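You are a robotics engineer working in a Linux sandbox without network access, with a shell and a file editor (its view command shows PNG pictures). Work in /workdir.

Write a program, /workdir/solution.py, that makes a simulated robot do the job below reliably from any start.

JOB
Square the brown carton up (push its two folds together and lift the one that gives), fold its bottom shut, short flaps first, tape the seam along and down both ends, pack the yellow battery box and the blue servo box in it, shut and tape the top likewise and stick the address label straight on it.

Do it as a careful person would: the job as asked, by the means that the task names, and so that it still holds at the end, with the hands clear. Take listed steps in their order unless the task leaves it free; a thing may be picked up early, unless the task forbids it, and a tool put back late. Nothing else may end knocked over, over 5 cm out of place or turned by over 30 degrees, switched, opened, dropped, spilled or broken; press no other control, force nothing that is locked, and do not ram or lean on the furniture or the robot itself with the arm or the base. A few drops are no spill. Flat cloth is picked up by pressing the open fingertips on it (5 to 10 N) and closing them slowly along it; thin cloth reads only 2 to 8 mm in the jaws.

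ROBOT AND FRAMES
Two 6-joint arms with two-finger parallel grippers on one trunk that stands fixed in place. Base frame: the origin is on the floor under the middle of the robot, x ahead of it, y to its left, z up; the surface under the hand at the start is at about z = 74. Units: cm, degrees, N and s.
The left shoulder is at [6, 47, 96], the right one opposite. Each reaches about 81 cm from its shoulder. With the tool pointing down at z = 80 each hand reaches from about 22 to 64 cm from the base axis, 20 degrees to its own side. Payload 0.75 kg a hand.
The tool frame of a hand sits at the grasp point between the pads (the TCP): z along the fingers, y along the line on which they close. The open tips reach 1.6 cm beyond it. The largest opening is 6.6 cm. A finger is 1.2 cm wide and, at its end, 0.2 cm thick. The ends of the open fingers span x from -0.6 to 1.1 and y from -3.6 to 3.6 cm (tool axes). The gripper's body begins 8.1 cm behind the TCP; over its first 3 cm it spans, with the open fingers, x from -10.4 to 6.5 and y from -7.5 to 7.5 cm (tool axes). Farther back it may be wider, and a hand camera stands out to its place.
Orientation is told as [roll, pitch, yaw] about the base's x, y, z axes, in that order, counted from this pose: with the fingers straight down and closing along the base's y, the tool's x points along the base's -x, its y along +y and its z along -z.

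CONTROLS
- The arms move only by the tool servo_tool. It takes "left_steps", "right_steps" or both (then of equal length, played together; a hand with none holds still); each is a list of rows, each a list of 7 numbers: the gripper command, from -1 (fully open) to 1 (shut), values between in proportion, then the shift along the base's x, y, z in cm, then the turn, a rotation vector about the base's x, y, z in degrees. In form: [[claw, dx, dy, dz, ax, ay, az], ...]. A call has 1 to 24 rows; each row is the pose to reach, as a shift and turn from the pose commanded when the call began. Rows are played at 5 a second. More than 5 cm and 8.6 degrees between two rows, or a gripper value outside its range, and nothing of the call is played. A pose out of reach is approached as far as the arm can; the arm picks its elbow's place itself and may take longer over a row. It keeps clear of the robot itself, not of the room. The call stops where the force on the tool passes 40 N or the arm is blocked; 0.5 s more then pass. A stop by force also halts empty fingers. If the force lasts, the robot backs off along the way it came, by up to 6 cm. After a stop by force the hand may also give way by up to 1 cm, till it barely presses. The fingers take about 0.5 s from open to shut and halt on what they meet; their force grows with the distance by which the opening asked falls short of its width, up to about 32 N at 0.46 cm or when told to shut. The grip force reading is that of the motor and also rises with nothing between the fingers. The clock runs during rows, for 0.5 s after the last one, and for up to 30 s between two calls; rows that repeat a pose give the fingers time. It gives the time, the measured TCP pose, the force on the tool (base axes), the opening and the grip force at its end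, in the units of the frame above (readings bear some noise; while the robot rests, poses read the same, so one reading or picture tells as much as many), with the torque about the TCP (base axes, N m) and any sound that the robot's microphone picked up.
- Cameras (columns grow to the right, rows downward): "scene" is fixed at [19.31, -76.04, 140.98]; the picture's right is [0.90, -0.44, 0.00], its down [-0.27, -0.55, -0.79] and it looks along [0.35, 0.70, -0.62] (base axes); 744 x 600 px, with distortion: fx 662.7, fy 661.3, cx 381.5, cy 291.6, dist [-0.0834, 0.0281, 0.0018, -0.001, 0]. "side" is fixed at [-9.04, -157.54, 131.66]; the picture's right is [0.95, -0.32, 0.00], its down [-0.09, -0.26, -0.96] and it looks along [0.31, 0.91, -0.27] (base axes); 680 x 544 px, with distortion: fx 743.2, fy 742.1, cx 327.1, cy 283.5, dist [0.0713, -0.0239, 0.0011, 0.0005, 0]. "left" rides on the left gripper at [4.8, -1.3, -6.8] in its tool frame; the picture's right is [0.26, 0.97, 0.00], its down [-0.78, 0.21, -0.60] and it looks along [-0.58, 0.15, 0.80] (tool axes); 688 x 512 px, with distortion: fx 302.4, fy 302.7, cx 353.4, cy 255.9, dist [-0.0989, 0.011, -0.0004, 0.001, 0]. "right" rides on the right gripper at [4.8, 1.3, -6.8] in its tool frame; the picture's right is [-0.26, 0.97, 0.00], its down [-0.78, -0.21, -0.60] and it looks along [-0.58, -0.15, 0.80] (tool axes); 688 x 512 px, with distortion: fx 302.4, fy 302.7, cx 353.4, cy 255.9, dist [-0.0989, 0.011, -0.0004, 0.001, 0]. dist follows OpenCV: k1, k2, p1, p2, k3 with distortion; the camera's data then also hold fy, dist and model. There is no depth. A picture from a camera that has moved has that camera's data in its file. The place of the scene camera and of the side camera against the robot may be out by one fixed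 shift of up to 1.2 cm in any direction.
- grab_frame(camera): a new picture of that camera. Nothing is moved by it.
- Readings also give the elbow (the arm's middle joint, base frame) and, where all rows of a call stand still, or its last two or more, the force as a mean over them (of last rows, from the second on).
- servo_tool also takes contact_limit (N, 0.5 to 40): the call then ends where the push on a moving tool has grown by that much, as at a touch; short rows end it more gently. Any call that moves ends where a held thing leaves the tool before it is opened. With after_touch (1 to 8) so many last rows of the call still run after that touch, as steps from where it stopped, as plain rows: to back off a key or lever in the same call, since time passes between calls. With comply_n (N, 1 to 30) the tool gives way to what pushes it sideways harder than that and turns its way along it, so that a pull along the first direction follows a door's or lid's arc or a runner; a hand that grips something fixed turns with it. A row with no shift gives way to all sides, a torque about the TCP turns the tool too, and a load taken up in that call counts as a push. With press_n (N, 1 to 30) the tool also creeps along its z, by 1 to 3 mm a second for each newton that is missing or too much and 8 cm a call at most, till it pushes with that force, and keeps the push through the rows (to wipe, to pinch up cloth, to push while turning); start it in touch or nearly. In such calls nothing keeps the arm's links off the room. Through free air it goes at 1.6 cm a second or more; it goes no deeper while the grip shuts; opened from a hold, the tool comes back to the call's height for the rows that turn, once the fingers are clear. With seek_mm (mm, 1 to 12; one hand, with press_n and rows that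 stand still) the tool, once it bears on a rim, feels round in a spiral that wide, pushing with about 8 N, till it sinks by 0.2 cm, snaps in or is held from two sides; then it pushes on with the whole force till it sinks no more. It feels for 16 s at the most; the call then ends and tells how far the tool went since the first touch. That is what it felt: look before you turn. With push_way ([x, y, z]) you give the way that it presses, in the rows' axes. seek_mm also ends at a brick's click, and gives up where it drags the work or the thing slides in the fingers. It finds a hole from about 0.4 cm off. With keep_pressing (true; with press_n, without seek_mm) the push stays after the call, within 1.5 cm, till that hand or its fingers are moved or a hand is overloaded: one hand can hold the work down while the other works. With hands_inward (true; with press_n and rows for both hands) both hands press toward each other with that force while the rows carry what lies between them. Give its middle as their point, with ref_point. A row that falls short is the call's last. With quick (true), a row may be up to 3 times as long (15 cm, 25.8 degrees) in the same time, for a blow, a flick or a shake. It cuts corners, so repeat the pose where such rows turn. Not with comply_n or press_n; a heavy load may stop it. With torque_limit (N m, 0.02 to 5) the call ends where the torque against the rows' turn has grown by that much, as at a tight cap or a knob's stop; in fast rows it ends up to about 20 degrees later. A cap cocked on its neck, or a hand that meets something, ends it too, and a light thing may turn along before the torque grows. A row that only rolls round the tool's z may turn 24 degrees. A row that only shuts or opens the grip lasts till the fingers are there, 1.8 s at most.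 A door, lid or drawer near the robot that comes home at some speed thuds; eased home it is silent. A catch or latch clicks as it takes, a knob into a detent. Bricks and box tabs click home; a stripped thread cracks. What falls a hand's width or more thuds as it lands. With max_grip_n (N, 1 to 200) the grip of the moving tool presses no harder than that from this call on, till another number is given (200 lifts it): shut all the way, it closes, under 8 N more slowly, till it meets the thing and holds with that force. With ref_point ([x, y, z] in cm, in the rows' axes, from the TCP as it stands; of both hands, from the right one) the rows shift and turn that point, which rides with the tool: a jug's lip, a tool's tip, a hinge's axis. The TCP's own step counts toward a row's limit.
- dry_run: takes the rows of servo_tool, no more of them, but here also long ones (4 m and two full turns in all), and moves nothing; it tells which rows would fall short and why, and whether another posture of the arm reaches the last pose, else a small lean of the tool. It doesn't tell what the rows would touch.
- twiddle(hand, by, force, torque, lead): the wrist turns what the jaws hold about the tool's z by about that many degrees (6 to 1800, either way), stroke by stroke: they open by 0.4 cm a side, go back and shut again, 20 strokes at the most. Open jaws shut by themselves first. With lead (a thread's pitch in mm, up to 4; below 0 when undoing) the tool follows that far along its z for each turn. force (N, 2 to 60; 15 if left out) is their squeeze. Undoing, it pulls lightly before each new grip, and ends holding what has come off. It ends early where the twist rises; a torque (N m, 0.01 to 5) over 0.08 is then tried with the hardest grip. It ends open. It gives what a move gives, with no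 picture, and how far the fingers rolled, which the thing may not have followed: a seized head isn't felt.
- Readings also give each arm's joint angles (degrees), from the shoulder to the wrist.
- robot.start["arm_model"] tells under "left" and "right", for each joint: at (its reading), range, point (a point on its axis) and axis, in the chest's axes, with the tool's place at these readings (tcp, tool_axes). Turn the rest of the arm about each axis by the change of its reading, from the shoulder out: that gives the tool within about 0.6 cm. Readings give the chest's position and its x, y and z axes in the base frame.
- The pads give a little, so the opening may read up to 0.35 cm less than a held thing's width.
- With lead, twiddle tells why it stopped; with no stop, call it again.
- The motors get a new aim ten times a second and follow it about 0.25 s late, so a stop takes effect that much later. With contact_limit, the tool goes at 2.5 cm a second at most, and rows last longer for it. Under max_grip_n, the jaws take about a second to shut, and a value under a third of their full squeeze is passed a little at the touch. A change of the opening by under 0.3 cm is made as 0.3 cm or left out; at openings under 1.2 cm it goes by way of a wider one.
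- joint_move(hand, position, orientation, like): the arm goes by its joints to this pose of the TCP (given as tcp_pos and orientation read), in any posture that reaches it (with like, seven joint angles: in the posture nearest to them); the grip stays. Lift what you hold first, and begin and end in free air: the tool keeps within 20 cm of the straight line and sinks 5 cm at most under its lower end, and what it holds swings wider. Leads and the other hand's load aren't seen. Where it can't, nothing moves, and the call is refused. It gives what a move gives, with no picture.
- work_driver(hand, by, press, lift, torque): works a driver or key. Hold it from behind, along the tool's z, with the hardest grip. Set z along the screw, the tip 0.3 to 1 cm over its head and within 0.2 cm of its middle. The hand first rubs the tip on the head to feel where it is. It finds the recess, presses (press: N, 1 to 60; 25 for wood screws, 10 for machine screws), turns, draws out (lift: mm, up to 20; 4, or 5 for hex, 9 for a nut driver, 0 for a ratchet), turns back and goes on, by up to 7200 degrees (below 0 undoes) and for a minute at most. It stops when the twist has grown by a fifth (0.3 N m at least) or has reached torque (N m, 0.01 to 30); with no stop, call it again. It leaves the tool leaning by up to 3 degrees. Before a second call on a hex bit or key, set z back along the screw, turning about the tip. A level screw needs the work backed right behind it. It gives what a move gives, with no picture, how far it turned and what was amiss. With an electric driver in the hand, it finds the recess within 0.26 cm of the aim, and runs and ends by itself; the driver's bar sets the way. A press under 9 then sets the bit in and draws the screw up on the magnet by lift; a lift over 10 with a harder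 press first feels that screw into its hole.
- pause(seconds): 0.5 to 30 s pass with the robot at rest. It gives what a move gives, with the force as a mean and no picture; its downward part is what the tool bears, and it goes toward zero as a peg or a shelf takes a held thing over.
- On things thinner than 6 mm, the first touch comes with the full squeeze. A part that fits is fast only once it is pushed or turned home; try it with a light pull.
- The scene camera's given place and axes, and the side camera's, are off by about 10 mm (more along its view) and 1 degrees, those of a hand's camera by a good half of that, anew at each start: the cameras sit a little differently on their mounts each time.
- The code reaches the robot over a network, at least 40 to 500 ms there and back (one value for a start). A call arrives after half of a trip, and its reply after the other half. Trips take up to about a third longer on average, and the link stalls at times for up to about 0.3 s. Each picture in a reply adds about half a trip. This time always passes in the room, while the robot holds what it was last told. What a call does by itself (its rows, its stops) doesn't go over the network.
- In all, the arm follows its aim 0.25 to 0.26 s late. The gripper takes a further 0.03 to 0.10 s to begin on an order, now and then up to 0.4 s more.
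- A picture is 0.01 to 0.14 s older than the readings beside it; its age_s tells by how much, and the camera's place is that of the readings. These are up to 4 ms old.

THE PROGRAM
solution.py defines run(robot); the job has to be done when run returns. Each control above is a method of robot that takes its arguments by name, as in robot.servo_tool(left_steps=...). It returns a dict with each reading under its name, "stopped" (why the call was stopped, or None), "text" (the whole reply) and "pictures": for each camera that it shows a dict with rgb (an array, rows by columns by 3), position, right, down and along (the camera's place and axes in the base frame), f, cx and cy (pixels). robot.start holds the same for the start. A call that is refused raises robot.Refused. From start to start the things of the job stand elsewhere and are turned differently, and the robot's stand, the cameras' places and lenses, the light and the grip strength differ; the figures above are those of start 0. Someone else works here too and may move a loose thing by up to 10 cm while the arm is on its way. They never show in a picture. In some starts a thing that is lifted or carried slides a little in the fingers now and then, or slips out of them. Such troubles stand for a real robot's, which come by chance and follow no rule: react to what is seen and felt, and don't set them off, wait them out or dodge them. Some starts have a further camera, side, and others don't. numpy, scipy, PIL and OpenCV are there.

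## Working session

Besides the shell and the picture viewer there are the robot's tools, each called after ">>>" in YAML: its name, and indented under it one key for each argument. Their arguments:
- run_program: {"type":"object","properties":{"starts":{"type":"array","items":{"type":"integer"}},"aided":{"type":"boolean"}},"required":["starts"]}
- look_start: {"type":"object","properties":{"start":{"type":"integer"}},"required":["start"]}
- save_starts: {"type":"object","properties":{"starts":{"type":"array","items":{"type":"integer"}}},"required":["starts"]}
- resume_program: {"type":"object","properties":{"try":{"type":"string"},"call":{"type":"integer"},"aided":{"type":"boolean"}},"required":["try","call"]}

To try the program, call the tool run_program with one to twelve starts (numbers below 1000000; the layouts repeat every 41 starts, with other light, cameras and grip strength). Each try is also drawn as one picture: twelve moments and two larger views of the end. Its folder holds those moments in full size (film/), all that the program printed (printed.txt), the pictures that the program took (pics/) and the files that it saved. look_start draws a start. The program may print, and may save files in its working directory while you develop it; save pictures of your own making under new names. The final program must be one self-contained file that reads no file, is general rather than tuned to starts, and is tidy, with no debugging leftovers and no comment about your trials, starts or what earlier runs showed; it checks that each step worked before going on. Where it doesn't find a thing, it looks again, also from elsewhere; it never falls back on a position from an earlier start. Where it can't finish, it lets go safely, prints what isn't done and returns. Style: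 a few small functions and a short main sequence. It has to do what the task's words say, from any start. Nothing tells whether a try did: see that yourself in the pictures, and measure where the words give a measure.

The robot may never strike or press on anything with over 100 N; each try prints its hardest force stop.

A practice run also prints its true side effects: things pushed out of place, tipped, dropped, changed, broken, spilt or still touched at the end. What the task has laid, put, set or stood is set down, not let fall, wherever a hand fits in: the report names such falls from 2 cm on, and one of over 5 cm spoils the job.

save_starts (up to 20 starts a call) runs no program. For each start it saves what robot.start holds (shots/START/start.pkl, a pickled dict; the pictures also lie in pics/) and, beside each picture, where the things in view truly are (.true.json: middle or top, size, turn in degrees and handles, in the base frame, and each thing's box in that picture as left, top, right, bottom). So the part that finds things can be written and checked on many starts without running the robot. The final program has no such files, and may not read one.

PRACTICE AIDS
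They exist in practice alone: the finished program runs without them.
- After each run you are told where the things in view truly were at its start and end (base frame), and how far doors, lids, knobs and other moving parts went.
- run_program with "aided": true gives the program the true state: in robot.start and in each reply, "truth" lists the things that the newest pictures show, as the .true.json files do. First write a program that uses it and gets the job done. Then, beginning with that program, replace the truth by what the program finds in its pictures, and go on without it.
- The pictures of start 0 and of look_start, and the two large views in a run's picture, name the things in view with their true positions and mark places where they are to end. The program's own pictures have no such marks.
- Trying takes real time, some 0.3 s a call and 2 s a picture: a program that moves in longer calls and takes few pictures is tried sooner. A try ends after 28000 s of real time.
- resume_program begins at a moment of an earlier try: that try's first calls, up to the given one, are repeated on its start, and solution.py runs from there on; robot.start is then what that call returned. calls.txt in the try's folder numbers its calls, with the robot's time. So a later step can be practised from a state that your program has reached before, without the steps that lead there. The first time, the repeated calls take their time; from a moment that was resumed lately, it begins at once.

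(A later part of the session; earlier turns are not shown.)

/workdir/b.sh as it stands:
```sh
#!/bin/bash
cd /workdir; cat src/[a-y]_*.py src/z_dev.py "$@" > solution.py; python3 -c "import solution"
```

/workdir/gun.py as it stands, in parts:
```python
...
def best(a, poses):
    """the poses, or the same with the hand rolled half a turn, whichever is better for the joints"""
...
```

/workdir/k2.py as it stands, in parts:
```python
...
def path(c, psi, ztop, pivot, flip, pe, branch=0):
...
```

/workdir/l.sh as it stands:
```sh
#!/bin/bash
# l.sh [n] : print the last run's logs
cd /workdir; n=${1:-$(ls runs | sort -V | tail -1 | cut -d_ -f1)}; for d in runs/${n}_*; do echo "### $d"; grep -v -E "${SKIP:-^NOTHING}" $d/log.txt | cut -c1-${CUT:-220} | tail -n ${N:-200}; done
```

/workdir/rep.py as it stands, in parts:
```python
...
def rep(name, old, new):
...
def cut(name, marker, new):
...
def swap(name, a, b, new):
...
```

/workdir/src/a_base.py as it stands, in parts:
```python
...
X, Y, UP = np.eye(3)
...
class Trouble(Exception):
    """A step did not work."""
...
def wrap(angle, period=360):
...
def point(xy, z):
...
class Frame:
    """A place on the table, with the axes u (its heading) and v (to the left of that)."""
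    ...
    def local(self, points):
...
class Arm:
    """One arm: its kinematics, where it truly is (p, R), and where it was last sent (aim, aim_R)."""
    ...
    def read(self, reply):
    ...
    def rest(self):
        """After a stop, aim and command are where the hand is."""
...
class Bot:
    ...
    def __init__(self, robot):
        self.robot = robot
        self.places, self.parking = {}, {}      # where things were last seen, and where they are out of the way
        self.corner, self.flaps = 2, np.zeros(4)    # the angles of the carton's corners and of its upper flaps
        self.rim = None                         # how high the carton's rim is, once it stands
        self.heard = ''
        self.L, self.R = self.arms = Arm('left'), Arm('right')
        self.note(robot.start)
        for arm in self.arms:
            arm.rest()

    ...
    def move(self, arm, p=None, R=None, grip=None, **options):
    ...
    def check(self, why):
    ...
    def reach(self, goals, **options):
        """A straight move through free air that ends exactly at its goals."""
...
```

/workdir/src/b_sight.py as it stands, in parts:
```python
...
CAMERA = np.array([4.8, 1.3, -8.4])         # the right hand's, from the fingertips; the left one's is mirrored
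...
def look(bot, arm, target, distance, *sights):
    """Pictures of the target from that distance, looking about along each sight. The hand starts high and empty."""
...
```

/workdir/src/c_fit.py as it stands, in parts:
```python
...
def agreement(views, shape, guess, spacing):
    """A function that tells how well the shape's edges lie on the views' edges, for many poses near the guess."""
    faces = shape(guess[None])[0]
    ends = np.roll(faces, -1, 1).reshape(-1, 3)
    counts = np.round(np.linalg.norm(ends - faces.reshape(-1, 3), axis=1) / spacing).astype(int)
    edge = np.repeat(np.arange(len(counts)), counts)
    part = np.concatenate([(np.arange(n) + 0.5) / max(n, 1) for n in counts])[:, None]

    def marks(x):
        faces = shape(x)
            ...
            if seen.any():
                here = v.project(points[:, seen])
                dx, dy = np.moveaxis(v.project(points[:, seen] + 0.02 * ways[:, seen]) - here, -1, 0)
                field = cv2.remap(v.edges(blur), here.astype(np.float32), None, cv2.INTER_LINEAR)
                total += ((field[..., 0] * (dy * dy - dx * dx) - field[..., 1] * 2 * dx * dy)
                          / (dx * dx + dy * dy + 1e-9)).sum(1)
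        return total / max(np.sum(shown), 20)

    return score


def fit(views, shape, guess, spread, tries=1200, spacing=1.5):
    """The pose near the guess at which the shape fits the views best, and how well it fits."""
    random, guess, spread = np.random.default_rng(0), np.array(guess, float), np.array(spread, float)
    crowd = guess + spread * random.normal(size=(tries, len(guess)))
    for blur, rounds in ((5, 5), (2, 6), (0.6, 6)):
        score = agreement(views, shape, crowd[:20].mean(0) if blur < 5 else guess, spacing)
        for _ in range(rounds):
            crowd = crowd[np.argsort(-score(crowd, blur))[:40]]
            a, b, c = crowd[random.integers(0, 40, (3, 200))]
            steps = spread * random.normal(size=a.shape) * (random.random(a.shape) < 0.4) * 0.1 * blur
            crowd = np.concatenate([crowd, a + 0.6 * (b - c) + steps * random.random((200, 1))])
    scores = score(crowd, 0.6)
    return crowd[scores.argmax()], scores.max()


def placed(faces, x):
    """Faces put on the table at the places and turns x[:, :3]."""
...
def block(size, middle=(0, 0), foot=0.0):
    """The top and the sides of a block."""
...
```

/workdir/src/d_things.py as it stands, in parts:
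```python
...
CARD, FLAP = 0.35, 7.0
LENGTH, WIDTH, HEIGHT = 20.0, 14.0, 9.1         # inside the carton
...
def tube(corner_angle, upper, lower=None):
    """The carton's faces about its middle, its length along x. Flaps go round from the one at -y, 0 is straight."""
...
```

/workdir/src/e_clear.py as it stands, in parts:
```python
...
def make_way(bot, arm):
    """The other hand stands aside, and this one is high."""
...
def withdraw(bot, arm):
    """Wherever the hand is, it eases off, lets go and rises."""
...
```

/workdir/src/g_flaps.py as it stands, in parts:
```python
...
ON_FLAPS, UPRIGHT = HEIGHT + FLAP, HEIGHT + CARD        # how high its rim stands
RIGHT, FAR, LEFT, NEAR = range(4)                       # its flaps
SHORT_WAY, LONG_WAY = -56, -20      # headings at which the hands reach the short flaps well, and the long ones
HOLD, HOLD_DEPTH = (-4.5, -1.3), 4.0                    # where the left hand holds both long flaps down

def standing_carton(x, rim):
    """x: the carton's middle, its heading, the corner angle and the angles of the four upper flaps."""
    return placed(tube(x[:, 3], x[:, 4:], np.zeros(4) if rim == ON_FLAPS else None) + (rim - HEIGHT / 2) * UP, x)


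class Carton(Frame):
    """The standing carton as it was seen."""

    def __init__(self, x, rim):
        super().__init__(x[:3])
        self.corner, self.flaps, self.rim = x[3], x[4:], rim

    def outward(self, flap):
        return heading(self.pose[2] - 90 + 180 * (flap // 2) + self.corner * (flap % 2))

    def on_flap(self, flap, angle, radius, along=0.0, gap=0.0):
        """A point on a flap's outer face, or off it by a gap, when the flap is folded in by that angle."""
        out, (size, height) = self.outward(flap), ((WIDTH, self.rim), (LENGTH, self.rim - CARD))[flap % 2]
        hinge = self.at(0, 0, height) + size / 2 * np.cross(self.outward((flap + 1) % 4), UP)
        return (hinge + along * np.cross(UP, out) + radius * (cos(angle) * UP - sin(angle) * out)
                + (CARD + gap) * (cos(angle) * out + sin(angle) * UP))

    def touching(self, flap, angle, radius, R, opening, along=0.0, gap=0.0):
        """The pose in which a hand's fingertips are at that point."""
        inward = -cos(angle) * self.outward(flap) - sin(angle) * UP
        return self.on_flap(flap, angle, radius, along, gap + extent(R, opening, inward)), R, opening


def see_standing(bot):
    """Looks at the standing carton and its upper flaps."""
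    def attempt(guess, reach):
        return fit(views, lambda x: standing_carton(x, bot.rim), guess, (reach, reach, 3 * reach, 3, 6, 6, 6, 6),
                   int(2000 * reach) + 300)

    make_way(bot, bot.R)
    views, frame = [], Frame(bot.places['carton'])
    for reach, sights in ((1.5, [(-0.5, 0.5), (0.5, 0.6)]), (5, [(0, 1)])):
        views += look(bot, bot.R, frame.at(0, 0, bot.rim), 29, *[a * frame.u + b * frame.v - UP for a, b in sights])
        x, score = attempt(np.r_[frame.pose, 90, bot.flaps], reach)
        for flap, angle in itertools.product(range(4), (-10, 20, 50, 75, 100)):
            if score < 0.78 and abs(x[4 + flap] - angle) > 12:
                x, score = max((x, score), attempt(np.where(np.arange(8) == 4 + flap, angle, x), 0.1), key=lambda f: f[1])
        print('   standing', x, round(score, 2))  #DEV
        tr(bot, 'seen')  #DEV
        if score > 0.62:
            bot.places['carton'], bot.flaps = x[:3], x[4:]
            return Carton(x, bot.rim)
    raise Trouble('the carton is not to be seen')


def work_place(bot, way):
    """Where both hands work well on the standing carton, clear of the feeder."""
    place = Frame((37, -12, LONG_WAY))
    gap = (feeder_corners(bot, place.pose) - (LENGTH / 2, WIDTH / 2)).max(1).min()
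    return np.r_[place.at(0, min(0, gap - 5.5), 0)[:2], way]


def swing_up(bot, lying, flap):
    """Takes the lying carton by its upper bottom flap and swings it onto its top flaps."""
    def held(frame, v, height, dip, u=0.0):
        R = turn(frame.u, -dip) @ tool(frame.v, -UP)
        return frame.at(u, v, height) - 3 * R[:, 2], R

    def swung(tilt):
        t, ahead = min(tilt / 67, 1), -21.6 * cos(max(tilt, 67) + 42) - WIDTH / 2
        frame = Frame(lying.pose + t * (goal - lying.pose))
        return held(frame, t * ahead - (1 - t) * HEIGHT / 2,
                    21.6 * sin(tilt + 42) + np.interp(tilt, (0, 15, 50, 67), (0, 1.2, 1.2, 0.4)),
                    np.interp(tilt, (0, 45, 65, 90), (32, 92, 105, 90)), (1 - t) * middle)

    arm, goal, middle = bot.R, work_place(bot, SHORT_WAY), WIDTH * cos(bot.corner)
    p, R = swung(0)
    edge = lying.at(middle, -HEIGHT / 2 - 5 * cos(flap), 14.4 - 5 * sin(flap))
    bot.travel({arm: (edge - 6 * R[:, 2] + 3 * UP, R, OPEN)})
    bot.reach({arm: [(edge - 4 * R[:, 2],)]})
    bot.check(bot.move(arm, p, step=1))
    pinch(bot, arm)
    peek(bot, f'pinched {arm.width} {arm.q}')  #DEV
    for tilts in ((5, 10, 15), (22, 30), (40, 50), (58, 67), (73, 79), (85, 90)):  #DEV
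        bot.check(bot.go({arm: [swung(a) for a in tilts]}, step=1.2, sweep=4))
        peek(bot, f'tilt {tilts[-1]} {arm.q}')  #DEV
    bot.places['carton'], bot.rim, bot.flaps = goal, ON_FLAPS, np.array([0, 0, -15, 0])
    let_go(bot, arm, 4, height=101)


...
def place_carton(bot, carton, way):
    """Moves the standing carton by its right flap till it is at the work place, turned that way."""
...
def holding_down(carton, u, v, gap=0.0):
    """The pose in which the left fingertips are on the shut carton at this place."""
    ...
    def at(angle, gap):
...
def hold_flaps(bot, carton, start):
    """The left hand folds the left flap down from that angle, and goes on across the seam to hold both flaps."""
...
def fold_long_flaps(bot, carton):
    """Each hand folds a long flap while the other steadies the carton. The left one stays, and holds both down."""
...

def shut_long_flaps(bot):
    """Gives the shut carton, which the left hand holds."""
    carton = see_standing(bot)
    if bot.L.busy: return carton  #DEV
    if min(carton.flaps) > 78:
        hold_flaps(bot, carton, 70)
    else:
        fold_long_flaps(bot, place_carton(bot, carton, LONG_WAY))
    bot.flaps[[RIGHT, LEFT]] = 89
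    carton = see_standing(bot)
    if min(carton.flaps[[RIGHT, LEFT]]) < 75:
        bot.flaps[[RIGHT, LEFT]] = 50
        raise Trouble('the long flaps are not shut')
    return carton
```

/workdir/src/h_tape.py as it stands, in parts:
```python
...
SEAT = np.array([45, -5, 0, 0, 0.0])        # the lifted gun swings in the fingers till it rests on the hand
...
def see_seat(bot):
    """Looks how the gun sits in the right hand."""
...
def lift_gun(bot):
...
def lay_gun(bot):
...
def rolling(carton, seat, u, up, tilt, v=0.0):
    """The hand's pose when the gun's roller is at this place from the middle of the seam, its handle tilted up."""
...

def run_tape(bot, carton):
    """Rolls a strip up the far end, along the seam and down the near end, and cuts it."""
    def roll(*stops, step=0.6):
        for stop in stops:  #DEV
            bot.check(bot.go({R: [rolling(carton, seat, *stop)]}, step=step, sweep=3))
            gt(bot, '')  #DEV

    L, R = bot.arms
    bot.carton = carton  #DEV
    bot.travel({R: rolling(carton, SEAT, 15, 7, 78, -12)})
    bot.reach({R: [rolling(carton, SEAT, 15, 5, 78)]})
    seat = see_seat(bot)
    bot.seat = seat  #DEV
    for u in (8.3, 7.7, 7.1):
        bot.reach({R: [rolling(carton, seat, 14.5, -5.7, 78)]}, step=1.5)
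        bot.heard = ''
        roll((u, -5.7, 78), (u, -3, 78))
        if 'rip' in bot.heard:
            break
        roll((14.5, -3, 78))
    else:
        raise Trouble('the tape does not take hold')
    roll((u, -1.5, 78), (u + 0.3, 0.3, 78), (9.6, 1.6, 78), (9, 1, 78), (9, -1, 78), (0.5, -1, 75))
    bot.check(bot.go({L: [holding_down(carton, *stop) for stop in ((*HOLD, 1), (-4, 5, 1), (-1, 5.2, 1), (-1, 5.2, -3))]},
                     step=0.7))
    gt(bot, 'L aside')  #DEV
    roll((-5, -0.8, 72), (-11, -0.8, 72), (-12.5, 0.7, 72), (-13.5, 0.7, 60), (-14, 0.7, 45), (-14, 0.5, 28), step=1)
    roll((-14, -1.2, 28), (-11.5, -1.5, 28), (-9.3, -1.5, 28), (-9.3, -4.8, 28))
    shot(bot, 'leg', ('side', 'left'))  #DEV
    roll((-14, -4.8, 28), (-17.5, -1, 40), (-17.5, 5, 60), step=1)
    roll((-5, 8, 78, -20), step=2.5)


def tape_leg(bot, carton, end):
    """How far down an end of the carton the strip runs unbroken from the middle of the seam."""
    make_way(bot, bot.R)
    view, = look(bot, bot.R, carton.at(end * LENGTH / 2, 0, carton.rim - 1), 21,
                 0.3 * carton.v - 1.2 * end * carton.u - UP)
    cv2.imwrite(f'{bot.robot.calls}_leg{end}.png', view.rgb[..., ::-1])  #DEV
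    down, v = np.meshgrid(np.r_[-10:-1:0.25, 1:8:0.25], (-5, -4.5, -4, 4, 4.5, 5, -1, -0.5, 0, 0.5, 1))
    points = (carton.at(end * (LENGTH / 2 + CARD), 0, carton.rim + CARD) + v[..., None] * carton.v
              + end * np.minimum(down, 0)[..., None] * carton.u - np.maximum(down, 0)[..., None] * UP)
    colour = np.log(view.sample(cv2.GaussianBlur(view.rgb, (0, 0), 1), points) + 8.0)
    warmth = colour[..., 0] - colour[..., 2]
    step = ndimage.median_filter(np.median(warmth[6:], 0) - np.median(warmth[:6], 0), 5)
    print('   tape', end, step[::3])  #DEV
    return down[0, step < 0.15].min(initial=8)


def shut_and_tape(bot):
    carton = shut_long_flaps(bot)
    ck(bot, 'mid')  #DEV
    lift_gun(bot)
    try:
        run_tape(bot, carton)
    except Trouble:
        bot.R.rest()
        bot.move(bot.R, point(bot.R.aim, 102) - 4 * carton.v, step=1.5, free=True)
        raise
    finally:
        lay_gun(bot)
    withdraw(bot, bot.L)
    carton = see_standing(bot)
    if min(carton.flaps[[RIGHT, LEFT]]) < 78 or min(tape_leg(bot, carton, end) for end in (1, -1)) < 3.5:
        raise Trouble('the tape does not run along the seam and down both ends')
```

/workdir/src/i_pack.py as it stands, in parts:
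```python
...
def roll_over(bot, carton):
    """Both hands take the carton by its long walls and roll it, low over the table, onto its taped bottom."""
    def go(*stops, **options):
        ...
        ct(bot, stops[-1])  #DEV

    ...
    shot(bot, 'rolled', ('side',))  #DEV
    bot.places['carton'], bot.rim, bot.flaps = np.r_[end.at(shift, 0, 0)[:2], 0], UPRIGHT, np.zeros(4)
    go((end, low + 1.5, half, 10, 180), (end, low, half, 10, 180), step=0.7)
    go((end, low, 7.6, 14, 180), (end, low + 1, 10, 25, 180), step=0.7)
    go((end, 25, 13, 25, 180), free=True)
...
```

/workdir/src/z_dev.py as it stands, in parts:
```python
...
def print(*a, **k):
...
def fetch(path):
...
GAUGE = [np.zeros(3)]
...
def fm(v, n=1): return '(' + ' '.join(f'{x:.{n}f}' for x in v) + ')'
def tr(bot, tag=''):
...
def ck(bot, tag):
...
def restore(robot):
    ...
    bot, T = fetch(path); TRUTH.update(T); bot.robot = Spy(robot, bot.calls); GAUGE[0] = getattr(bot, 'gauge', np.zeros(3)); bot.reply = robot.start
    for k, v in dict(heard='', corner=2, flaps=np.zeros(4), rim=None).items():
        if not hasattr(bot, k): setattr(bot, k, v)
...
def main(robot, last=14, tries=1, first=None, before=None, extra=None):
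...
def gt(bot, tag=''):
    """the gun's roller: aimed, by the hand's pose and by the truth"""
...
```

View /workdir/v/a.png

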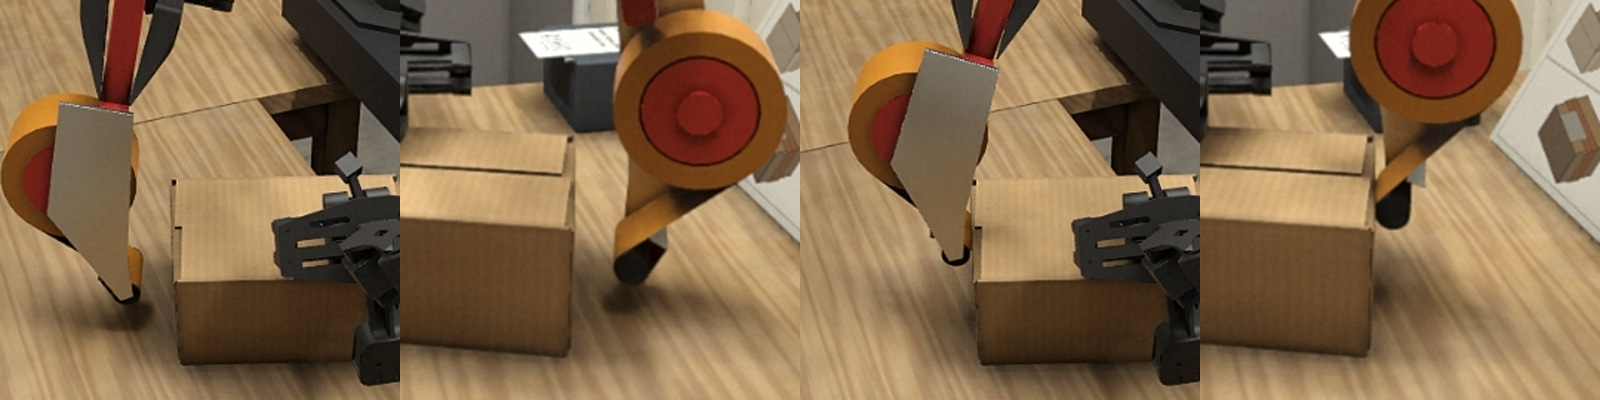

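```bash
cd /workdir && cat > e.py <<'EOF'
def run(robot):
    def extra(bot):
        carton, R, seat = bot.carton, bot.R, bot.seat
        def go(*stops, step=0.6):
            bot.heard = ''; bot.check(bot.go({R: [rolling(carton, seat, *s) for s in stops]}, step=step)); return bot.heard.replace('heard: ', '') or '-'
        for name, u, z0, tilt, v, diag in (('off tape', 8.3, -5.7, 78, -4.6, 0), ('steep', 8.3, -5.7, 85, 0, 0), ('diag', 8.3, -6.5, 78, 0, 1.2), ('light', 9.0, -5.7, 78, 0, 0), ('high', 8.3, -4.2, 78, 0, 0)):
            bot.reach({R: [rolling(carton, seat, 14.5, z0, tilt, v)]}, step=1.5)
            out = [go((10.5, z0, tilt, v)), go((u, z0 + diag, tilt, v))]
            for z in np.arange(z0 + diag + 0.6, -1.4, 0.6): out.append(f'{z:.1f}:' + go((u, z, tilt, v)))
            print(name, out); gt(bot)
            print('  away', [go((x, -1.5, tilt, v), step=1.2) for x in (13, 15, 17, 19, 21)], [go((21, z, tilt, v), step=1.2) for z in (2, 5)])
    main(robot, first=99, extra=extra)
EOF
./b.sh e.py
```

```text
(no output)
```

>>> resume_program:
  try: "106_start38"
  call: 839
  aided: true

```text
start 38: the program ran to its end; ended at 1826 s after 87 calls; force stops 0; side effects: parcel front top is still touched; parcel gun is still touched; parcel back top is still touched; picture: runs/107_start38/film.png
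truly, at the start (base frame, cm): brown carton middle [39.0, 0.8, 74.2], turned -100.0 degrees; yellow battery box middle [49.6, 15.2, 75.7], turned -89.0 degrees; brown carton inside top [35.1, 1.5, 81.3], turned -100.0 degrees; blue servo box middle [59.3, -1.3, 75.4], turned 58.0 degrees; address label middle [58.0, 18.0, 81.5], turned -90.0 degrees; brown carton back wall middle [36.6, -13.0, 75.1], turned to 178.0 degrees (shut 90.0, open 0.0); brown carton back bottom flap middle [28.6, -11.6, 75.1], turned to 0.0 degrees (shut 90.0, open 0.0); brown carton right wall middle [36.0, -16.0, 74.4], turned to 2.0 degrees (shut 90.0, open 0.0); brown carton right bottom flap middle [28.4, -14.6, 74.4], turned to -0.0 degrees (shut 90.0, open 0.0); brown carton back top flap middle [44.6, -14.4, 75.1], turned to 0.0 degrees (shut 90.0, open 0.0); brown carton right top flap middle [43.7, -17.3, 74.4], turned to -0.0 degrees (shut 90.0, open 0.0); brown carton front bottom flap middle [31.0, 2.2, 74.2], turned to 0.0 degrees (shut 90.0, open 0.0); brown carton left wall middle [39.5, 3.7, 74.8], turned to 2.0 degrees (shut 90.0, open 0.0); brown carton left bottom flap middle [31.9, 5.1, 74.8], turned to 0.0 degrees (shut 90.0, open 0.0); brown carton front top flap middle [47.0, -0.6, 74.2], turned to 0.0 degrees (shut 90.0, open 0.0); brown carton left top flap middle [47.2, 2.4, 74.8], turned to 0.0 degrees (shut 90.0, open 0.0)
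truly, at the end (base frame, cm): brown carton middle [34.9, -19.2, 78.7], turned 160.0 degrees; address label middle [58.0, 18.0, 81.5], turned -90.0 degrees; brown carton right top flap middle [30.8, -10.0, 82.4], turned to 98.9 degrees (shut 90.0, open 0.0); brown carton front top flap middle [36.1, -15.9, 83.3], turned to 90.5 degrees (shut 90.0, open 0.0); brown carton back top flap middle [38.0, -8.9, 83.4], turned to 88.7 degrees (shut 90.0, open 0.0); brown carton right wall middle [27.5, -8.9, 78.7], turned to 87.3 degrees (shut 90.0, open 0.0); red tape gun middle [59.1, -20.2, 102.9], turned -20.0 degrees; brown carton back wall middle [39.2, -5.5, 78.7], turned to 92.7 degrees (shut 90.0, open 0.0); brown carton left top flap middle [43.2, -14.8, 82.7], turned to 94.1 degrees (shut 90.0, open 0.0); brown carton front bottom flap middle [36.1, -15.9, 74.2], turned to 90.0 degrees (shut 90.0, open 0.0); brown carton back bottom flap middle [38.0, -8.9, 74.2], turned to 90.0 degrees (shut 90.0, open 0.0); brown carton left wall middle [46.6, -15.9, 78.7], turned to 87.3 degrees (shut 90.0, open 0.0); carton leaflet middle [75.7, -12.6, 87.3], turned -89.0 degrees; label feeder middle [60.6, 18.0, 77.7], turned -90.0 degrees; light switch rocker middle [88.6, 10.0, 119.3], turned to 7.0 degrees (shut -7.0, open 7.0)
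truly, parts that move: brown carton back wall turns from 90 (shut) to 0 (open) degrees: 178 at the start, 92.7 to 178 on the way, 92.7 at the end; brown carton back bottom flap turns from 90 (shut) to 0 (open) degrees: 0 at the start, 0 to 90 on the way, 90 at the end; brown carton right wall turns from 90 (shut) to 0 (open) degrees: 2 at the start, 2 to 87.3 on the way, 87.3 at the end; brown carton right bottom flap turns from 90 (shut) to 0 (open) degrees: -0 at the start, -0 to -0 on the way, -0 at the end; brown carton back top flap turns from 90 (shut) to 0 (open) degrees: 0 at the start, 0 to 88.8 on the way, 88.7 at the end; brown carton right top flap turns from 90 (shut) to 0 (open) degrees: -0 at the start, -0 to 99 on the way, 98.9 at the end; brown carton front bottom flap turns from 90 (shut) to 0 (open) degrees: 0 at the start, 0 to 90 on the way, 90 at the end; brown carton left wall turns from 90 (shut) to 0 (open) degrees: 2 at the start, 2 to 87.3 on the way, 87.3 at the end
```

```bash
cd /workdir && SKIP='!\[' ./l.sh | cut -c1-220
```

```text
### runs/107_start38
from /workdir/runs/106_start38/03_ck_s10_T1728.3.pk 1728.3 0.0
off tape ['-', '-', '-5.1:-', '-4.5:-', '-3.9:-', '-3.3:-', '-2.7:-', '-2.1:-', '-1.5:-']
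[850]  aim(8.3 -4.6 -1.5) hand(10.1 -4.8 -1.3) true(12.0 -4.3 -1.0) rot(1 0 6) F(5 2 -10) w 2.26 q(30 32 -61) C(0.1 0.1) 0 90 89 90 90
  away ['-', '-', '-', '-', '-'] ['-', '-']
steep ['-', 'rip', '-5.1:rip', '-4.5:snap, rip', '-3.9:-', '-3.3:-', '-2.7:-', '-2.1:-', '-1.5:rip']
[868]  aim(8.3 -0.0 -1.5) hand(10.2 -0.5 -1.6) true(12.0 -0.1 -1.8) rot(2 0 5) F(6 3 -9) w 2.23 q(32 40 -57) C(0.1 0.1) 0 90 89 90 90
  away ['-', '-', '-', '-', 'snap'] ['-', '-']
diag ['-', 'rip, snap, rip', '-4.7:-', '-4.1:-', '-3.5:-', '-2.9:-', '-2.3:rip', '-1.7:-']
[886]  aim(8.3 -0.0 -1.7) hand(10.2 -0.3 -1.2) true(11.7 0.1 -1.3) rot(2 -0 4) F(6 1 -10) w 2.23 q(23 31 -51) C(0.1 0.1) 0 90 89 90 90
  away ['-', '-', 'snap', '-', '-'] ['-', '-']
light ['-', 'rip', '-5.1:snap, rip', '-4.5:-', '-3.9:-', '-3.3:-', '-2.7:-', '-2.1:rip', '-1.5:-']
[904]  aim(9.0 -0.0 -1.5) hand(10.6 -0.2 -1.0) true(11.8 0.1 -1.3) rot(2 -0 3) F(5 2 -10) w 2.17 q(25 33 -54) C(0.1 0.1) 0 90 89 90 90
  away ['-', 'snap', '-', '-', '-'] ['-', '-']
high ['-', 'rip', '-3.6:-', '-3.0:-', '-2.4:rip', '-1.8:-']
[919]  aim(8.3 -0.0 -1.8) hand(10.2 -0.4 -1.3) true(11.9 -0.1 -1.7) rot(2 -0 4) F(7 2 -10) w 2.2 q(24 32 -51) C(0.1 0.1) 0 90 89 90 90
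  away ['-', '-', 'snap', '-', '-'] ['-', '-']
END
```

```bash
cd /workdir
cat o.py; cat > /tmp/t1.py <<'EOF'
exec(open('/workdir/o.py').read())
import glob, time, re
def scan(views, x, rim):
    shape = lambda x: standing_carton(x, rim)
    x = x.copy()
    for flap in (LEFT, RIGHT, FAR, NEAR):
        options = [x] + [np.where(np.arange(8) == 4 + flap, a, x) for a in range(-12, 120, 4)]
        s = [agreement(views, shape, o, 1.5)(o[None], 2)[0] for o in options]
        k = int(np.argmax(s))
        if s[k] > s[0] + 0.02: x = options[k]
    return x
cases = []
for run in ('087', '088', '089', '090', '091', '094', '098', '101', '102', '103', '104'):
    for f in sorted(glob.glob(f'/workdir/runs/{run}_*/*_look.pk')):
        v, T = fetch(f)
        if len(v) == 2 and T['brown carton'].get('tilt', 0) > 80 or len(v) == 2 and T['brown carton']['centre'][2] > 78: cases.append((f, v, T))
for f, v, T in cases:
    rim = UPRIGHT if T['brown carton']['centre'][2] < 80 else ON_FLAPS
    end = 'top' if rim == UPRIGHT else 'bottom'
    order = ('front', 'left', 'back', 'right') if rim == UPRIGHT else ('front', 'right', 'back', 'left')
    truth = [T[f'{w} {end} flap']['now'] for w in order]
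    GAUGE[0] = np.array([0, 0, 0.])
    c = np.mean([T[n]['centre'] for n in ('left wall', 'right wall')], 0); yaw = wrap(T['brown carton']['yaw'] + 45, 180) - 45
    out = []
    for prior in ((0, 0, 0, 0), (0, 100, 0, 100), (90, 100, 90, 100)):
        t0 = time.time(); shape = lambda x: standing_carton(x, rim)
        x, s = fit(v, shape, (c[0], c[1], yaw, 90, *prior), (1.5, 1.5, 4.5, 3, 6, 6, 6, 6), 3000)
        y = scan(v, x, rim); y, s2 = fit(v, shape, y, (0.3, 0.3, 1, 1, 3, 3, 3, 3), 500)
        out.append(f'{fm(y[4:], 0)} {s:.2f}>{s2:.2f}')
    builtins.print(f[14:17], f[-10:-8], fm(truth, 0), '|', ' | '.join(out), f'{time.time() - t0:.1f}s')
EOF
python3 /tmp/t1.py
```

```text
import glob,sys,json
exec(''.join(open(f).read() for f in sorted(glob.glob('/workdir/src/?_*.py')))); print=builtins.print
098 03 (91 97 90 100) | (33 112 66 130) 0.54>0.78 | (14 112 83 135) 0.64>0.76 | (21 132 90 120) 0.70>0.77 1.1s
098 05 (0 0 0 0) | (1 -1 3 -1) 0.87>0.86 | (2 -0 4 -0) 0.80>0.87 | (2 100 130 133) 0.65>0.85 0.8s
098 06 (-1 0 0 0) | (-0 -1 -0 0) 0.92>0.95 | (-0 1 0 4) 0.88>0.95 | (49 81 123 136) 0.72>0.84 0.8s
101 04 (-1 0 0 0) | (-0 -1 0 4) 0.91>0.93 | (-2 -0 -1 176) 0.87>0.90 | (-0 -0 -0 4) 0.81>0.93 0.7s
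101 07 (-1 0 0 0) | (-2 -1 -0 4) 0.91>0.91 | (0 147 0 2) 0.86>0.93 | (-2 1 -0 4) 0.87>0.92 0.7s
101 09 (-1 80 0 100) | (0 82 90 -5) 0.85>0.99 | (0 82 -0 103) 1.03>1.04 | (0 82 142 102) 0.91>1.06 0.8s
101 11 (-1 80 0 100) | (0 82 93 104) 0.77>0.91 | (0 82 -0 103) 0.99>1.00 | (0 82 0 103) 0.76>0.99 0.8s
102 05 (-1 0 0 0) | (-0 1 0 4) 0.92>0.94 | (-0 103 128 102) 0.85>0.96 | (-0 105 130 99) 0.71>0.96 0.9s
102 09 (-1 0 0 0) | (-2 3 -0 -0) 0.89>0.91 | (-2 96 133 128) 0.87>0.98 | (-2 96 138 43) 0.80>0.98 0.9s
103 00 (-1 93 0 99) | (0 95 94 102) 0.85>1.00 | (0 96 0 102) 1.06>1.07 | (0 159 94 103) 0.92>0.97 0.9s
103 02 (-1 93 0 99) | (-0 95 92 -3) 0.80>0.90 | (0 96 -0 102) 1.02>1.04 | (-0 95 92 102) 0.81>0.90 0.7s
103 04 (90 93 88 99) | (90 120 90 102) 0.75>1.09 | (90 122 90 104) 0.82>1.08 | (94 133 90 106) 1.08>1.07 0.8s
104 00 (-1 93 0 99) | (-0 96 91 102) 0.82>0.94 | (0 95 0 102) 1.07>1.08 | (0 95 82 102) 0.82>1.01 0.9s
104 01 (90 94 89 99) | (94 118 90 95) 0.81>1.09 | (94 121 90 89) 0.77>1.09 | (91 130 90 18) 1.07>1.10 0.9s
104 05 (90 93 91 99) | (85 125 112 105) 0.70>0.91 | (49 106 93 -3) 0.80>0.88 | (48 113 107 90) 0.89>0.87 0.8s
```

```bash
cd /workdir && cat > /tmp/p5.py <<'EOF'
import sys; sys.path.insert(0, '/workdir')
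from rep import *
rep('c_', '''    """A function that tells how well the shape's edges lie on the views' edges, for many poses near the guess."""''',
 '''    """Gives a function that scores many poses near the guess by how well the shape's edges lie on the views' edges,
    and the number of places at which it compares them."""''')
rep('c_', "    return score\n", "    return score, np.sum(shown)\n")
rep('c_', "        score = agreement(views, shape, crowd[:20].mean(0) if blur < 5 else guess, spacing)", "        score = agreement(views, shape, crowd[:20].mean(0) if blur < 5 else guess, spacing)[0]")
EOF
python3 /tmp/p5.py; sed -i 's/for run in (.*/for run in ("087", "088", "089", "090", "091", "094", "098", "101", "102", "103", "104"):/' /tmp/t1.py
python3 - <<'EOF'
s = open('/tmp/t1.py').read()
a = s.index('def scan'); b = s.index('cases = []')
s = s[:a] + '''def scan(views, x, rim):
    def merit(x):
        score, count = agreement(views, lambda x: standing_carton(x, rim), x, 1)
        return (score(x[None], BL)[0] - B) * count
    for flap in (LEFT, RIGHT, FAR, NEAR):
        x = max([x] + [np.where(np.arange(8) == 4 + flap, a, x) for a in range(-12, 116 if flap % 2 else 92, 3)], key=merit)
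    return x
import sys; B, BL = float(sys.argv[1]), float(sys.argv[2])
''' + s[b:]
s = s.replace("if len(v) == 2 and T['brown carton'].get('tilt', 0) > 80 or len(v) == 2 and T['brown carton']['centre'][2] > 78:", "if len(v) == 2 and T['brown carton']['centre'][2] > 78:")
open('/tmp/t1.py', 'w').write(s)
EOF
python3 /tmp/t1.py 0.45 2 > /tmp/o1 & python3 /tmp/t1.py 0.4 1 > /tmp/o2; wait; cat /tmp/o1; echo; cat /tmp/o2; ls runs/09[014]_*/*look.pk runs/087*/*look.pk 2>&1 | head
```

```text
098 03 (91 97 90 100) | (33 29 83 109) 0.54>0.73 | (34 160 83 43) 0.64>0.74 | (33 43 84 0) 0.70>0.69 1.2s
098 05 (0 0 0 0) | (1 -1 4 -0) 0.87>0.87 | (1 -0 3 1) 0.80>0.85 | (2 -1 4 -1) 0.65>0.87 1.0s
098 06 (-1 0 0 0) | (-0 -1 -0 0) 0.92>0.94 | (-0 -1 0 0) 0.88>0.94 | (-0 1 -0 4) 0.72>0.94 1.0s
101 04 (-1 0 0 0) | (-0 -0 -0 4) 0.91>0.93 | (-0 -0 0 4) 0.87>0.93 | (-0 -0 0 4) 0.81>0.92 1.0s
101 07 (-1 0 0 0) | (-2 1 -0 3) 0.91>0.92 | (-2 2 -0 3) 0.86>0.91 | (0 -3 -0 4) 0.87>0.91 0.9s
101 09 (-1 80 0 100) | (0 82 -0 103) 0.85>1.04 | (0 82 -0 103) 1.03>1.04 | (0 82 -0 103) 0.91>1.04 0.9s
101 11 (-1 80 0 100) | (0 82 0 103) 0.77>1.00 | (0 82 -0 103) 0.99>1.00 | (0 82 -0 103) 0.76>1.00 1.0s
102 05 (-1 0 0 0) | (-0 2 -0 4) 0.92>0.94 | (-0 1 -1 3) 0.85>0.93 | (-0 2 -0 4) 0.71>0.94 1.0s
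102 09 (-1 0 0 0) | (-2 3 -0 -0) 0.89>0.91 | (-2 3 0 0) 0.87>0.91 | (-2 3 -0 -0) 0.80>0.91 0.9s
103 00 (-1 93 0 99) | (0 96 0 102) 0.85>1.06 | (0 96 0 102) 1.06>1.06 | (0 96 -0 102) 0.92>1.07 0.8s
103 02 (-1 93 0 99) | (0 96 -0 102) 0.80>1.03 | (0 96 -0 102) 1.02>1.04 | (0 96 -0 102) 0.81>1.04 1.0s
103 04 (90 93 88 99) | (90 120 90 -4) 0.75>1.06 | (89 102 90 -4) 0.82>1.04 | (93 -2 90 -4) 1.08>0.99 0.9s
104 00 (-1 93 0 99) | (0 95 0 102) 0.82>1.08 | (0 96 0 102) 1.07>1.08 | (0 95 0 102) 0.82>1.08 0.9s
104 01 (90 94 89 99) | (95 -1 90 -4) 0.81>1.00 | (94 119 90 -4) 0.77>1.06 | (94 118 90 112) 1.07>1.08 0.9s
104 05 (90 93 91 99) | (18 42 93 -3) 0.70>0.85 | (18 42 69 -3) 0.80>0.82 | (47 103 94 -3) 0.89>0.90 0.8s

098 03 (91 97 90 100) | (14 147 69 113) 0.54>0.71 | (92 39 84 119) 0.64>0.69 | (20 82 83 50) 0.70>0.75 1.3s
098 05 (0 0 0 0) | (2 -0 4 -1) 0.87>0.87 | (1 -1 4 3) 0.80>0.86 | (2 -1 4 -0) 0.65>0.86 1.1s
098 06 (-1 0 0 0) | (-0 -1 -0 0) 0.92>0.95 | (-0 -1 0 4) 0.88>0.94 | (-0 -0 -0 0) 0.72>0.92 0.9s
101 04 (-1 0 0 0) | (-2 -0 -0 4) 0.91>0.92 | (-0 -0 0 4) 0.87>0.93 | (-0 -0 0 4) 0.81>0.92 0.9s
101 07 (-1 0 0 0) | (-2 1 -0 3) 0.91>0.92 | (-0 -1 -0 2) 0.86>0.93 | (-0 1 -0 4) 0.87>0.93 1.0s
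101 09 (-1 80 0 100) | (0 82 -0 103) 0.85>1.04 | (0 82 -0 103) 1.03>1.04 | (0 82 -0 103) 0.91>1.04 0.9s
101 11 (-1 80 0 100) | (0 82 -0 103) 0.77>1.00 | (0 82 -0 103) 0.99>1.00 | (0 82 -0 103) 0.76>1.00 1.0s
102 05 (-1 0 0 0) | (-0 1 0 4) 0.92>0.94 | (-0 -0 -1 4) 0.85>0.94 | (-0 2 -0 4) 0.71>0.94 1.0s
102 09 (-1 0 0 0) | (-2 3 -0 -0) 0.89>0.91 | (-2 3 -0 -0) 0.87>0.91 | (-2 3 -0 0) 0.80>0.91 0.9s
103 00 (-1 93 0 99) | (0 96 -0 102) 0.85>1.06 | (0 96 0 102) 1.06>1.06 | (0 96 -0 102) 0.92>1.07 0.9s
103 02 (-1 93 0 99) | (0 96 -0 102) 0.80>1.03 | (0 96 -0 102) 1.02>1.03 | (0 96 -0 102) 0.81>1.04 1.0s
103 04 (90 93 88 99) | (89 -2 89 -4) 0.75>1.01 | (90 117 90 -4) 0.82>1.06 | (90 117 90 -4) 1.08>1.05 0.9s
104 00 (-1 93 0 99) | (0 95 0 102) 0.82>1.08 | (0 96 0 102) 1.07>1.08 | (0 95 0 102) 0.82>1.08 0.9s
104 01 (90 94 89 99) | (95 -1 90 -4) 0.81>1.00 | (93 123 90 -5) 0.77>1.05 | (94 117 90 98) 1.07>1.09 0.8s
104 05 (90 93 91 99) | (-14 -2 94 -3) 0.70>0.84 | (18 42 69 -3) 0.80>0.82 | (18 111 69 -3) 0.89>0.87 0.9s
runs/087_start38/00_look.pk
runs/087_start38/02_look.pk
runs/087_start38/04_look.pk
runs/090_start38/00_look.pk
runs/090_start38/02_look.pk
runs/091_start38/00_look.pk
runs/091_start38/01_look.pk
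runs/094_start38/00_look.pk
runs/094_start38/02_look.pk
```

```bash
cd /workdir && cat > /tmp/p6.py <<'EOF'
import sys; sys.path.insert(0, '/workdir')
from rep import *
rep('a_', "        self.heard = ''\n", "        self.taped = False                      # whether tape holds its upper flaps\n        self.heard = ''\n")
swap('g_', 'def standing_carton', 'class Carton', '''def standing_carton(x, rim, taped=False):
    """x: the carton's middle, its heading, the corner angle and the angles of the four upper flaps."""
    faces = tube(x[:, 3], x[:, 4:], np.zeros(4) if rim == ON_FLAPS else None) + (rim - HEIGHT / 2) * UP
    strip = block((LENGTH + 2 * CARD, 4.8, rim + CARD + 0.1))[:int(taped)]
    return np.concatenate([placed(faces, x), placed(strip, x)], 1)


''')
swap('g_', 'def see_standing', 'def work_place', '''def read_flaps(views, shape, x, flaps):
    """Tries each of these flaps at all angles, and keeps the one that the pictures bear out best."""
    def merit(x):
        score, count = agreement(views, shape, x, 1)
        return (score(x[None], 2)[0] - 0.45) * count

    for flap in flaps:
        angles = range(-12, 116, 3) if flap in (NEAR, FAR) else range(-21 if flap == LEFT else -12, 92, 3)
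        x = max([x] + [np.where(np.arange(8) == 4 + flap, angle, x) for angle in angles], key=merit)
    return x


def see_standing(bot):
    """Looks at the standing carton, and at those of its upper flaps that show."""
    def shape(x):
        return standing_carton(x, bot.rim, bot.taped)

    folded = min(bot.flaps[[RIGHT, LEFT]])
    shown = [] if bot.taped else [LEFT, RIGHT] if folded > 30 else [LEFT, RIGHT, FAR, NEAR]
    views, frame, doubt = [], Frame(bot.places['carton']), 6.0 * np.isin(range(4), shown)
    make_way(bot, bot.R)
    for reach, sights in ((1.5, [(-0.5, 0.5), (0.5, 0.6)]), (5, [(0, 1)])):
        views += look(bot, bot.R, frame.at(0, 0, bot.rim), 29, *[a * frame.u + b * frame.v - UP for a, b in sights])
        x = fit(views, shape, np.r_[frame.pose, 90, bot.flaps], (reach, reach, 3 * reach, 3, *doubt), int(2000 * reach))[0]
        x, score = fit(views, shape, read_flaps(views, shape, x, shown if folded < 80 else []),
                       (0.3, 0.3, 1, 1, *doubt / 2), 500)
        print('   standing', x, round(score, 2))  #DEV
        tr(bot, 'seen')  #DEV
        if score > 0.68 - reach / 60:
            bot.places['carton'], bot.flaps = x[:3], x[4:].copy()
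            return Carton(x, bot.rim)
    raise Trouble('the carton is not to be seen')


''')
rep('g_', "np.array([0, 0, -15, 0])", "np.array([0, 0, -15.0, 0])")
cut('g_', 'def shut_long_flaps', '''def shut_long_flaps(bot):
    """Gives the shut carton, which the left hand holds."""
    carton = see_standing(bot)
    if bot.L.busy: return carton  #DEV
    if bot.taped:
        hold_flaps(bot, carton, 70)
    else:
        fold_long_flaps(bot, place_carton(bot, carton, LONG_WAY))
        bot.flaps[[RIGHT, LEFT]] = 89
    carton = see_standing(bot)
    if min(carton.flaps[[RIGHT, LEFT]]) < 75:
        raise Trouble('the long flaps are not shut')
    return carton
''')
swap('h_', 'def run_tape', 'def tape_leg', '''def run_tape(bot, carton):
    """Rolls a strip up the far end, along the seam and down the near end, and cuts it."""
    def roll(*stops, step=0.6):
        """Tells whether tape was heard to come off the roll."""
        bot.heard = ''
        for stop in stops:  #DEV
            bot.check(bot.go({R: [rolling(carton, seat, *stop)]}, step=step, sweep=3))
            gt(bot, '')  #DEV
        return 'rip' in bot.heard

    L, R = bot.arms
    bot.carton = carton  #DEV
    bot.travel({R: rolling(carton, SEAT, 15, 7, 78, -12)})
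    bot.reach({R: [rolling(carton, SEAT, 15, 5, 78)]})
    seat = see_seat(bot)
    bot.seat = seat  #DEV
    bot.reach({R: [rolling(carton, seat, 14.5, -4.2, 78)]}, step=1.5)
    u = next((u for u in (8.6, 8.0, 7.4, 6.8) if roll((u, -4.2, 78))), None)
    if u is None:
        raise Trouble('the tape does not take hold')
    roll((u - 0.3, -3.5, 78), (u - 0.3, -1.5, 78), (u, 0.3, 78), (9.6, 1.6, 78), (9, 1, 78))
    if not roll((9, -1, 78), (0.5, -1, 75)):
        raise Trouble('no tape comes off along the seam')
    bot.taped, bot.flaps[[RIGHT, LEFT]] = True, 90
    bot.check(bot.go({L: [holding_down(carton, *stop) for stop in ((*HOLD, 1), (-4, 5, 1), (-1, 5.2, 1), (-1, 5.2, -3))]},
                     step=0.7))
    gt(bot, 'L aside')  #DEV
    roll((-5, -0.8, 72), (-11, -0.8, 72), (-12.5, 0.7, 72), (-13.5, 0.7, 60), (-14, 0.7, 45), (-14, 0.5, 28), step=1)
    roll((-14, -1.2, 28, 0.4), (-11.5, -1.5, 28, 0.8))
    u = next((u for u in (-9.6, -9.0) if roll((u, -1.5, 28, 0.8))), -8.4)
    roll((u, -2, 28, 0.8), (u, -4.4, 28, 0.8))
    roll((-14, -4.4, 28), (-17.5, -1, 40), (-17.5, 5, 60), step=1)
    roll((-5, 8, 78, -20), step=2.5)


''')
rep('h_', '''    view, = look(bot, bot.R, carton.at(end * LENGTH / 2, 0, carton.rim - 1), 21,
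                 0.3 * carton.v - 1.2 * end * carton.u - UP)
''', '''    view, = look(bot, bot.R, carton.at(end * LENGTH / 2, 0, carton.rim - 1), 23 - 2 * end,
                 0.3 * carton.v - (1.05 * end + 0.15) * carton.u - UP)
''')
cut('h_', 'def shut_and_tape', '''def shut_and_tape(bot):
    if not bot.taped and min(bot.flaps) > 80:
        bot.flaps[[RIGHT, LEFT]] = 50       # let go before they were taped, they have sprung back
    if bot.L.busy: bot.flaps[[RIGHT, LEFT]] = 89  #DEV
    carton = shut_long_flaps(bot)
    ck(bot, 'mid')  #DEV
    lift_gun(bot)
    try:
        run_tape(bot, carton)
    except Trouble:
        bot.R.rest()
        bot.move(bot.R, point(bot.R.aim, 112) - 4 * carton.v, step=1.5, free=True)
        raise
    finally:
        lay_gun(bot)
    withdraw(bot, bot.L)
    carton = see_standing(bot)
    leg = min(tape_leg(bot, carton, end) for end in (1, -1))
    if leg < 4:
        bot.taped = leg > -9
        raise Trouble('the tape does not run along the seam and down both ends')
''')
rep('i_', "UPRIGHT, np.zeros(4)\n", "UPRIGHT, np.zeros(4)\n    bot.taped = False\n")
rep('z_', "dict(heard='', corner=2,", "dict(heard='', taped=False, corner=2,")
EOF
python3 /tmp/p6.py; cat > e.py <<'EOF'
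def run(robot):
    def before(bot):
        bot.flaps = np.array([89, 95, 89, 100.])
    main(robot, last=11, before=before)
EOF
./b.sh e.py; cat > /tmp/t2.py <<'EOF'
exec(open('/workdir/o.py').read())
class B:
    def __init__(s): s.R = Arm('right'); s.R.q = np.array([40, 12, 86, 0, 82, 41.])
    def travel(s, g): s.g = g
    def pause(s): pass
photo = lambda b, a: b.g[a]; keep = lambda *a: None
for pose in ((37, -12, -20), (35.5, -13.5, -25), (38.5, -10.5, -15), (35, -18, -20), (34, -19, -24)):
    for rim in (UPRIGHT, ON_FLAPS):
        c = Carton(np.r_[pose, 90, 90, 90, 90, 90], rim); out = []
        for end in (1, -1):
            b = B()
            try: p, R, _ = look(b, b.R, c.at(end * 10, 0, rim - 1), 23 - 2 * end, 0.3 * c.v - (1.05 * end + 0.15) * c.u - UP)[0]; out.append(fm(c.local(p + R @ CAMERA)))
            except Trouble: out.append('NONE')
        print(pose, rim, out)
EOF
python3 /tmp/t2.py
```

```text
(37, -12, -20) 9.45 ['(24.0 -7.7 22.0)', '(-26.3 -5.4 26.6)']
(37, -12, -20) 16.1 ['(24.0 -7.7 28.7)', '(-26.3 -5.4 33.2)']
(35.5, -13.5, -25) 9.45 ['(25.8 -4.0 21.7)', '(-26.3 -5.4 26.6)']
(35.5, -13.5, -25) 16.1 ['(25.8 -4.0 28.3)', '(-26.3 -5.4 33.2)']
(38.5, -10.5, -15) 9.45 ['(21.3 -11.2 22.2)', '(-26.3 -5.4 26.6)']
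(38.5, -10.5, -15) 16.1 ['(21.3 -11.2 28.8)', '(-26.3 -5.4 33.2)']
(35, -18, -20) 9.45 ['(25.8 -4.0 21.7)', '(-26.3 -5.4 26.6)']
(35, -18, -20) 16.1 ['(25.8 -4.0 28.3)', '(-26.3 -5.4 33.2)']
(34, -19, -24) 9.45 ['(25.8 -4.0 21.7)', '(-26.3 -5.4 26.6)']
(34, -19, -24) 16.1 ['(25.8 -4.0 28.3)', '(-26.3 -5.4 33.2)']
```

>>> resume_program:
  try: "104_start38"
  call: 819
  aided: true

```text
start 38: the program ran to its end; ended at 1889 s after 109 calls; force stops 0; side effects: none; picture: runs/108_start38/film.png
truly, at the start (base frame, cm): brown carton middle [39.0, 0.8, 74.2], turned -100.0 degrees; yellow battery box middle [49.6, 15.2, 75.7], turned -89.0 degrees; brown carton inside top [35.1, 1.5, 81.3], turned -100.0 degrees; blue servo box middle [59.3, -1.3, 75.4], turned 58.0 degrees; address label middle [58.0, 18.0, 81.5], turned -90.0 degrees; brown carton back wall middle [36.6, -13.0, 75.1], turned to 178.0 degrees (shut 90.0, open 0.0); brown carton back bottom flap middle [28.6, -11.6, 75.1], turned to 0.0 degrees (shut 90.0, open 0.0); brown carton right wall middle [36.0, -16.0, 74.4], turned to 2.0 degrees (shut 90.0, open 0.0); brown carton right bottom flap middle [28.4, -14.6, 74.4], turned to -0.0 degrees (shut 90.0, open 0.0); brown carton back top flap middle [44.6, -14.4, 75.1], turned to 0.0 degrees (shut 90.0, open 0.0); brown carton right top flap middle [43.7, -17.3, 74.4], turned to -0.0 degrees (shut 90.0, open 0.0); brown carton front bottom flap middle [31.0, 2.2, 74.2], turned to 0.0 degrees (shut 90.0, open 0.0); brown carton left wall middle [39.5, 3.7, 74.8], turned to 2.0 degrees (shut 90.0, open 0.0); brown carton left bottom flap middle [31.9, 5.1, 74.8], turned to 0.0 degrees (shut 90.0, open 0.0); brown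 carton front top flap middle [47.0, -0.6, 74.2], turned to 0.0 degrees (shut 90.0, open 0.0); brown carton left top flap middle [47.2, 2.4, 74.8], turned to 0.0 degrees (shut 90.0, open 0.0)
truly, at the end (base frame, cm): brown carton middle [34.9, -19.2, 78.7], turned 160.0 degrees; address label middle [58.0, 18.0, 81.5], turned -90.0 degrees; brown carton right top flap middle [30.9, -10.0, 82.4], turned to 98.9 degrees (shut 90.0, open 0.0); brown carton right wall middle [27.5, -8.9, 78.7], turned to 87.3 degrees (shut 90.0, open 0.0); brown carton front top flap middle [36.1, -15.9, 83.3], turned to 90.3 degrees (shut 90.0, open 0.0); brown carton back top flap middle [38.0, -8.9, 83.3], turned to 90.4 degrees (shut 90.0, open 0.0); brown carton back wall middle [39.2, -5.5, 78.7], turned to 92.7 degrees (shut 90.0, open 0.0); brown carton front bottom flap middle [36.1, -15.9, 74.2], turned to 90.0 degrees (shut 90.0, open 0.0); brown carton left top flap middle [43.2, -14.8, 82.7], turned to 93.1 degrees (shut 90.0, open 0.0); brown carton back bottom flap middle [38.0, -8.9, 74.2], turned to 90.0 degrees (shut 90.0, open 0.0); brown carton left wall middle [46.6, -15.8, 78.7], turned to 87.3 degrees (shut 90.0, open 0.0)
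truly, parts that move: brown carton back wall turns from 90 (shut) to 0 (open) degrees: 178 at the start, 92.7 to 178 on the way, 92.7 at the end; brown carton back bottom flap turns from 90 (shut) to 0 (open) degrees: 0 at the start, 0 to 90 on the way, 90 at the end; brown carton right wall turns from 90 (shut) to 0 (open) degrees: 2 at the start, 2 to 87.3 on the way, 87.3 at the end; brown carton right bottom flap turns from 90 (shut) to 0 (open) degrees: -0 at the start, -0 to -0 on the way, -0 at the end; brown carton back top flap turns from 90 (shut) to 0 (open) degrees: 0 at the start, 0 to 90.4 on the way, 90.4 at the end; brown carton right top flap turns from 90 (shut) to 0 (open) degrees: -0 at the start, -0 to 99 on the way, 98.9 at the end; brown carton front bottom flap turns from 90 (shut) to 0 (open) degrees: 0 at the start, 0 to 90 on the way, 90 at the end; brown carton left wall turns from 90 (shut) to 0 (open) degrees: 2 at the start, 2 to 87.3 on the way, 87.3 at the end
```

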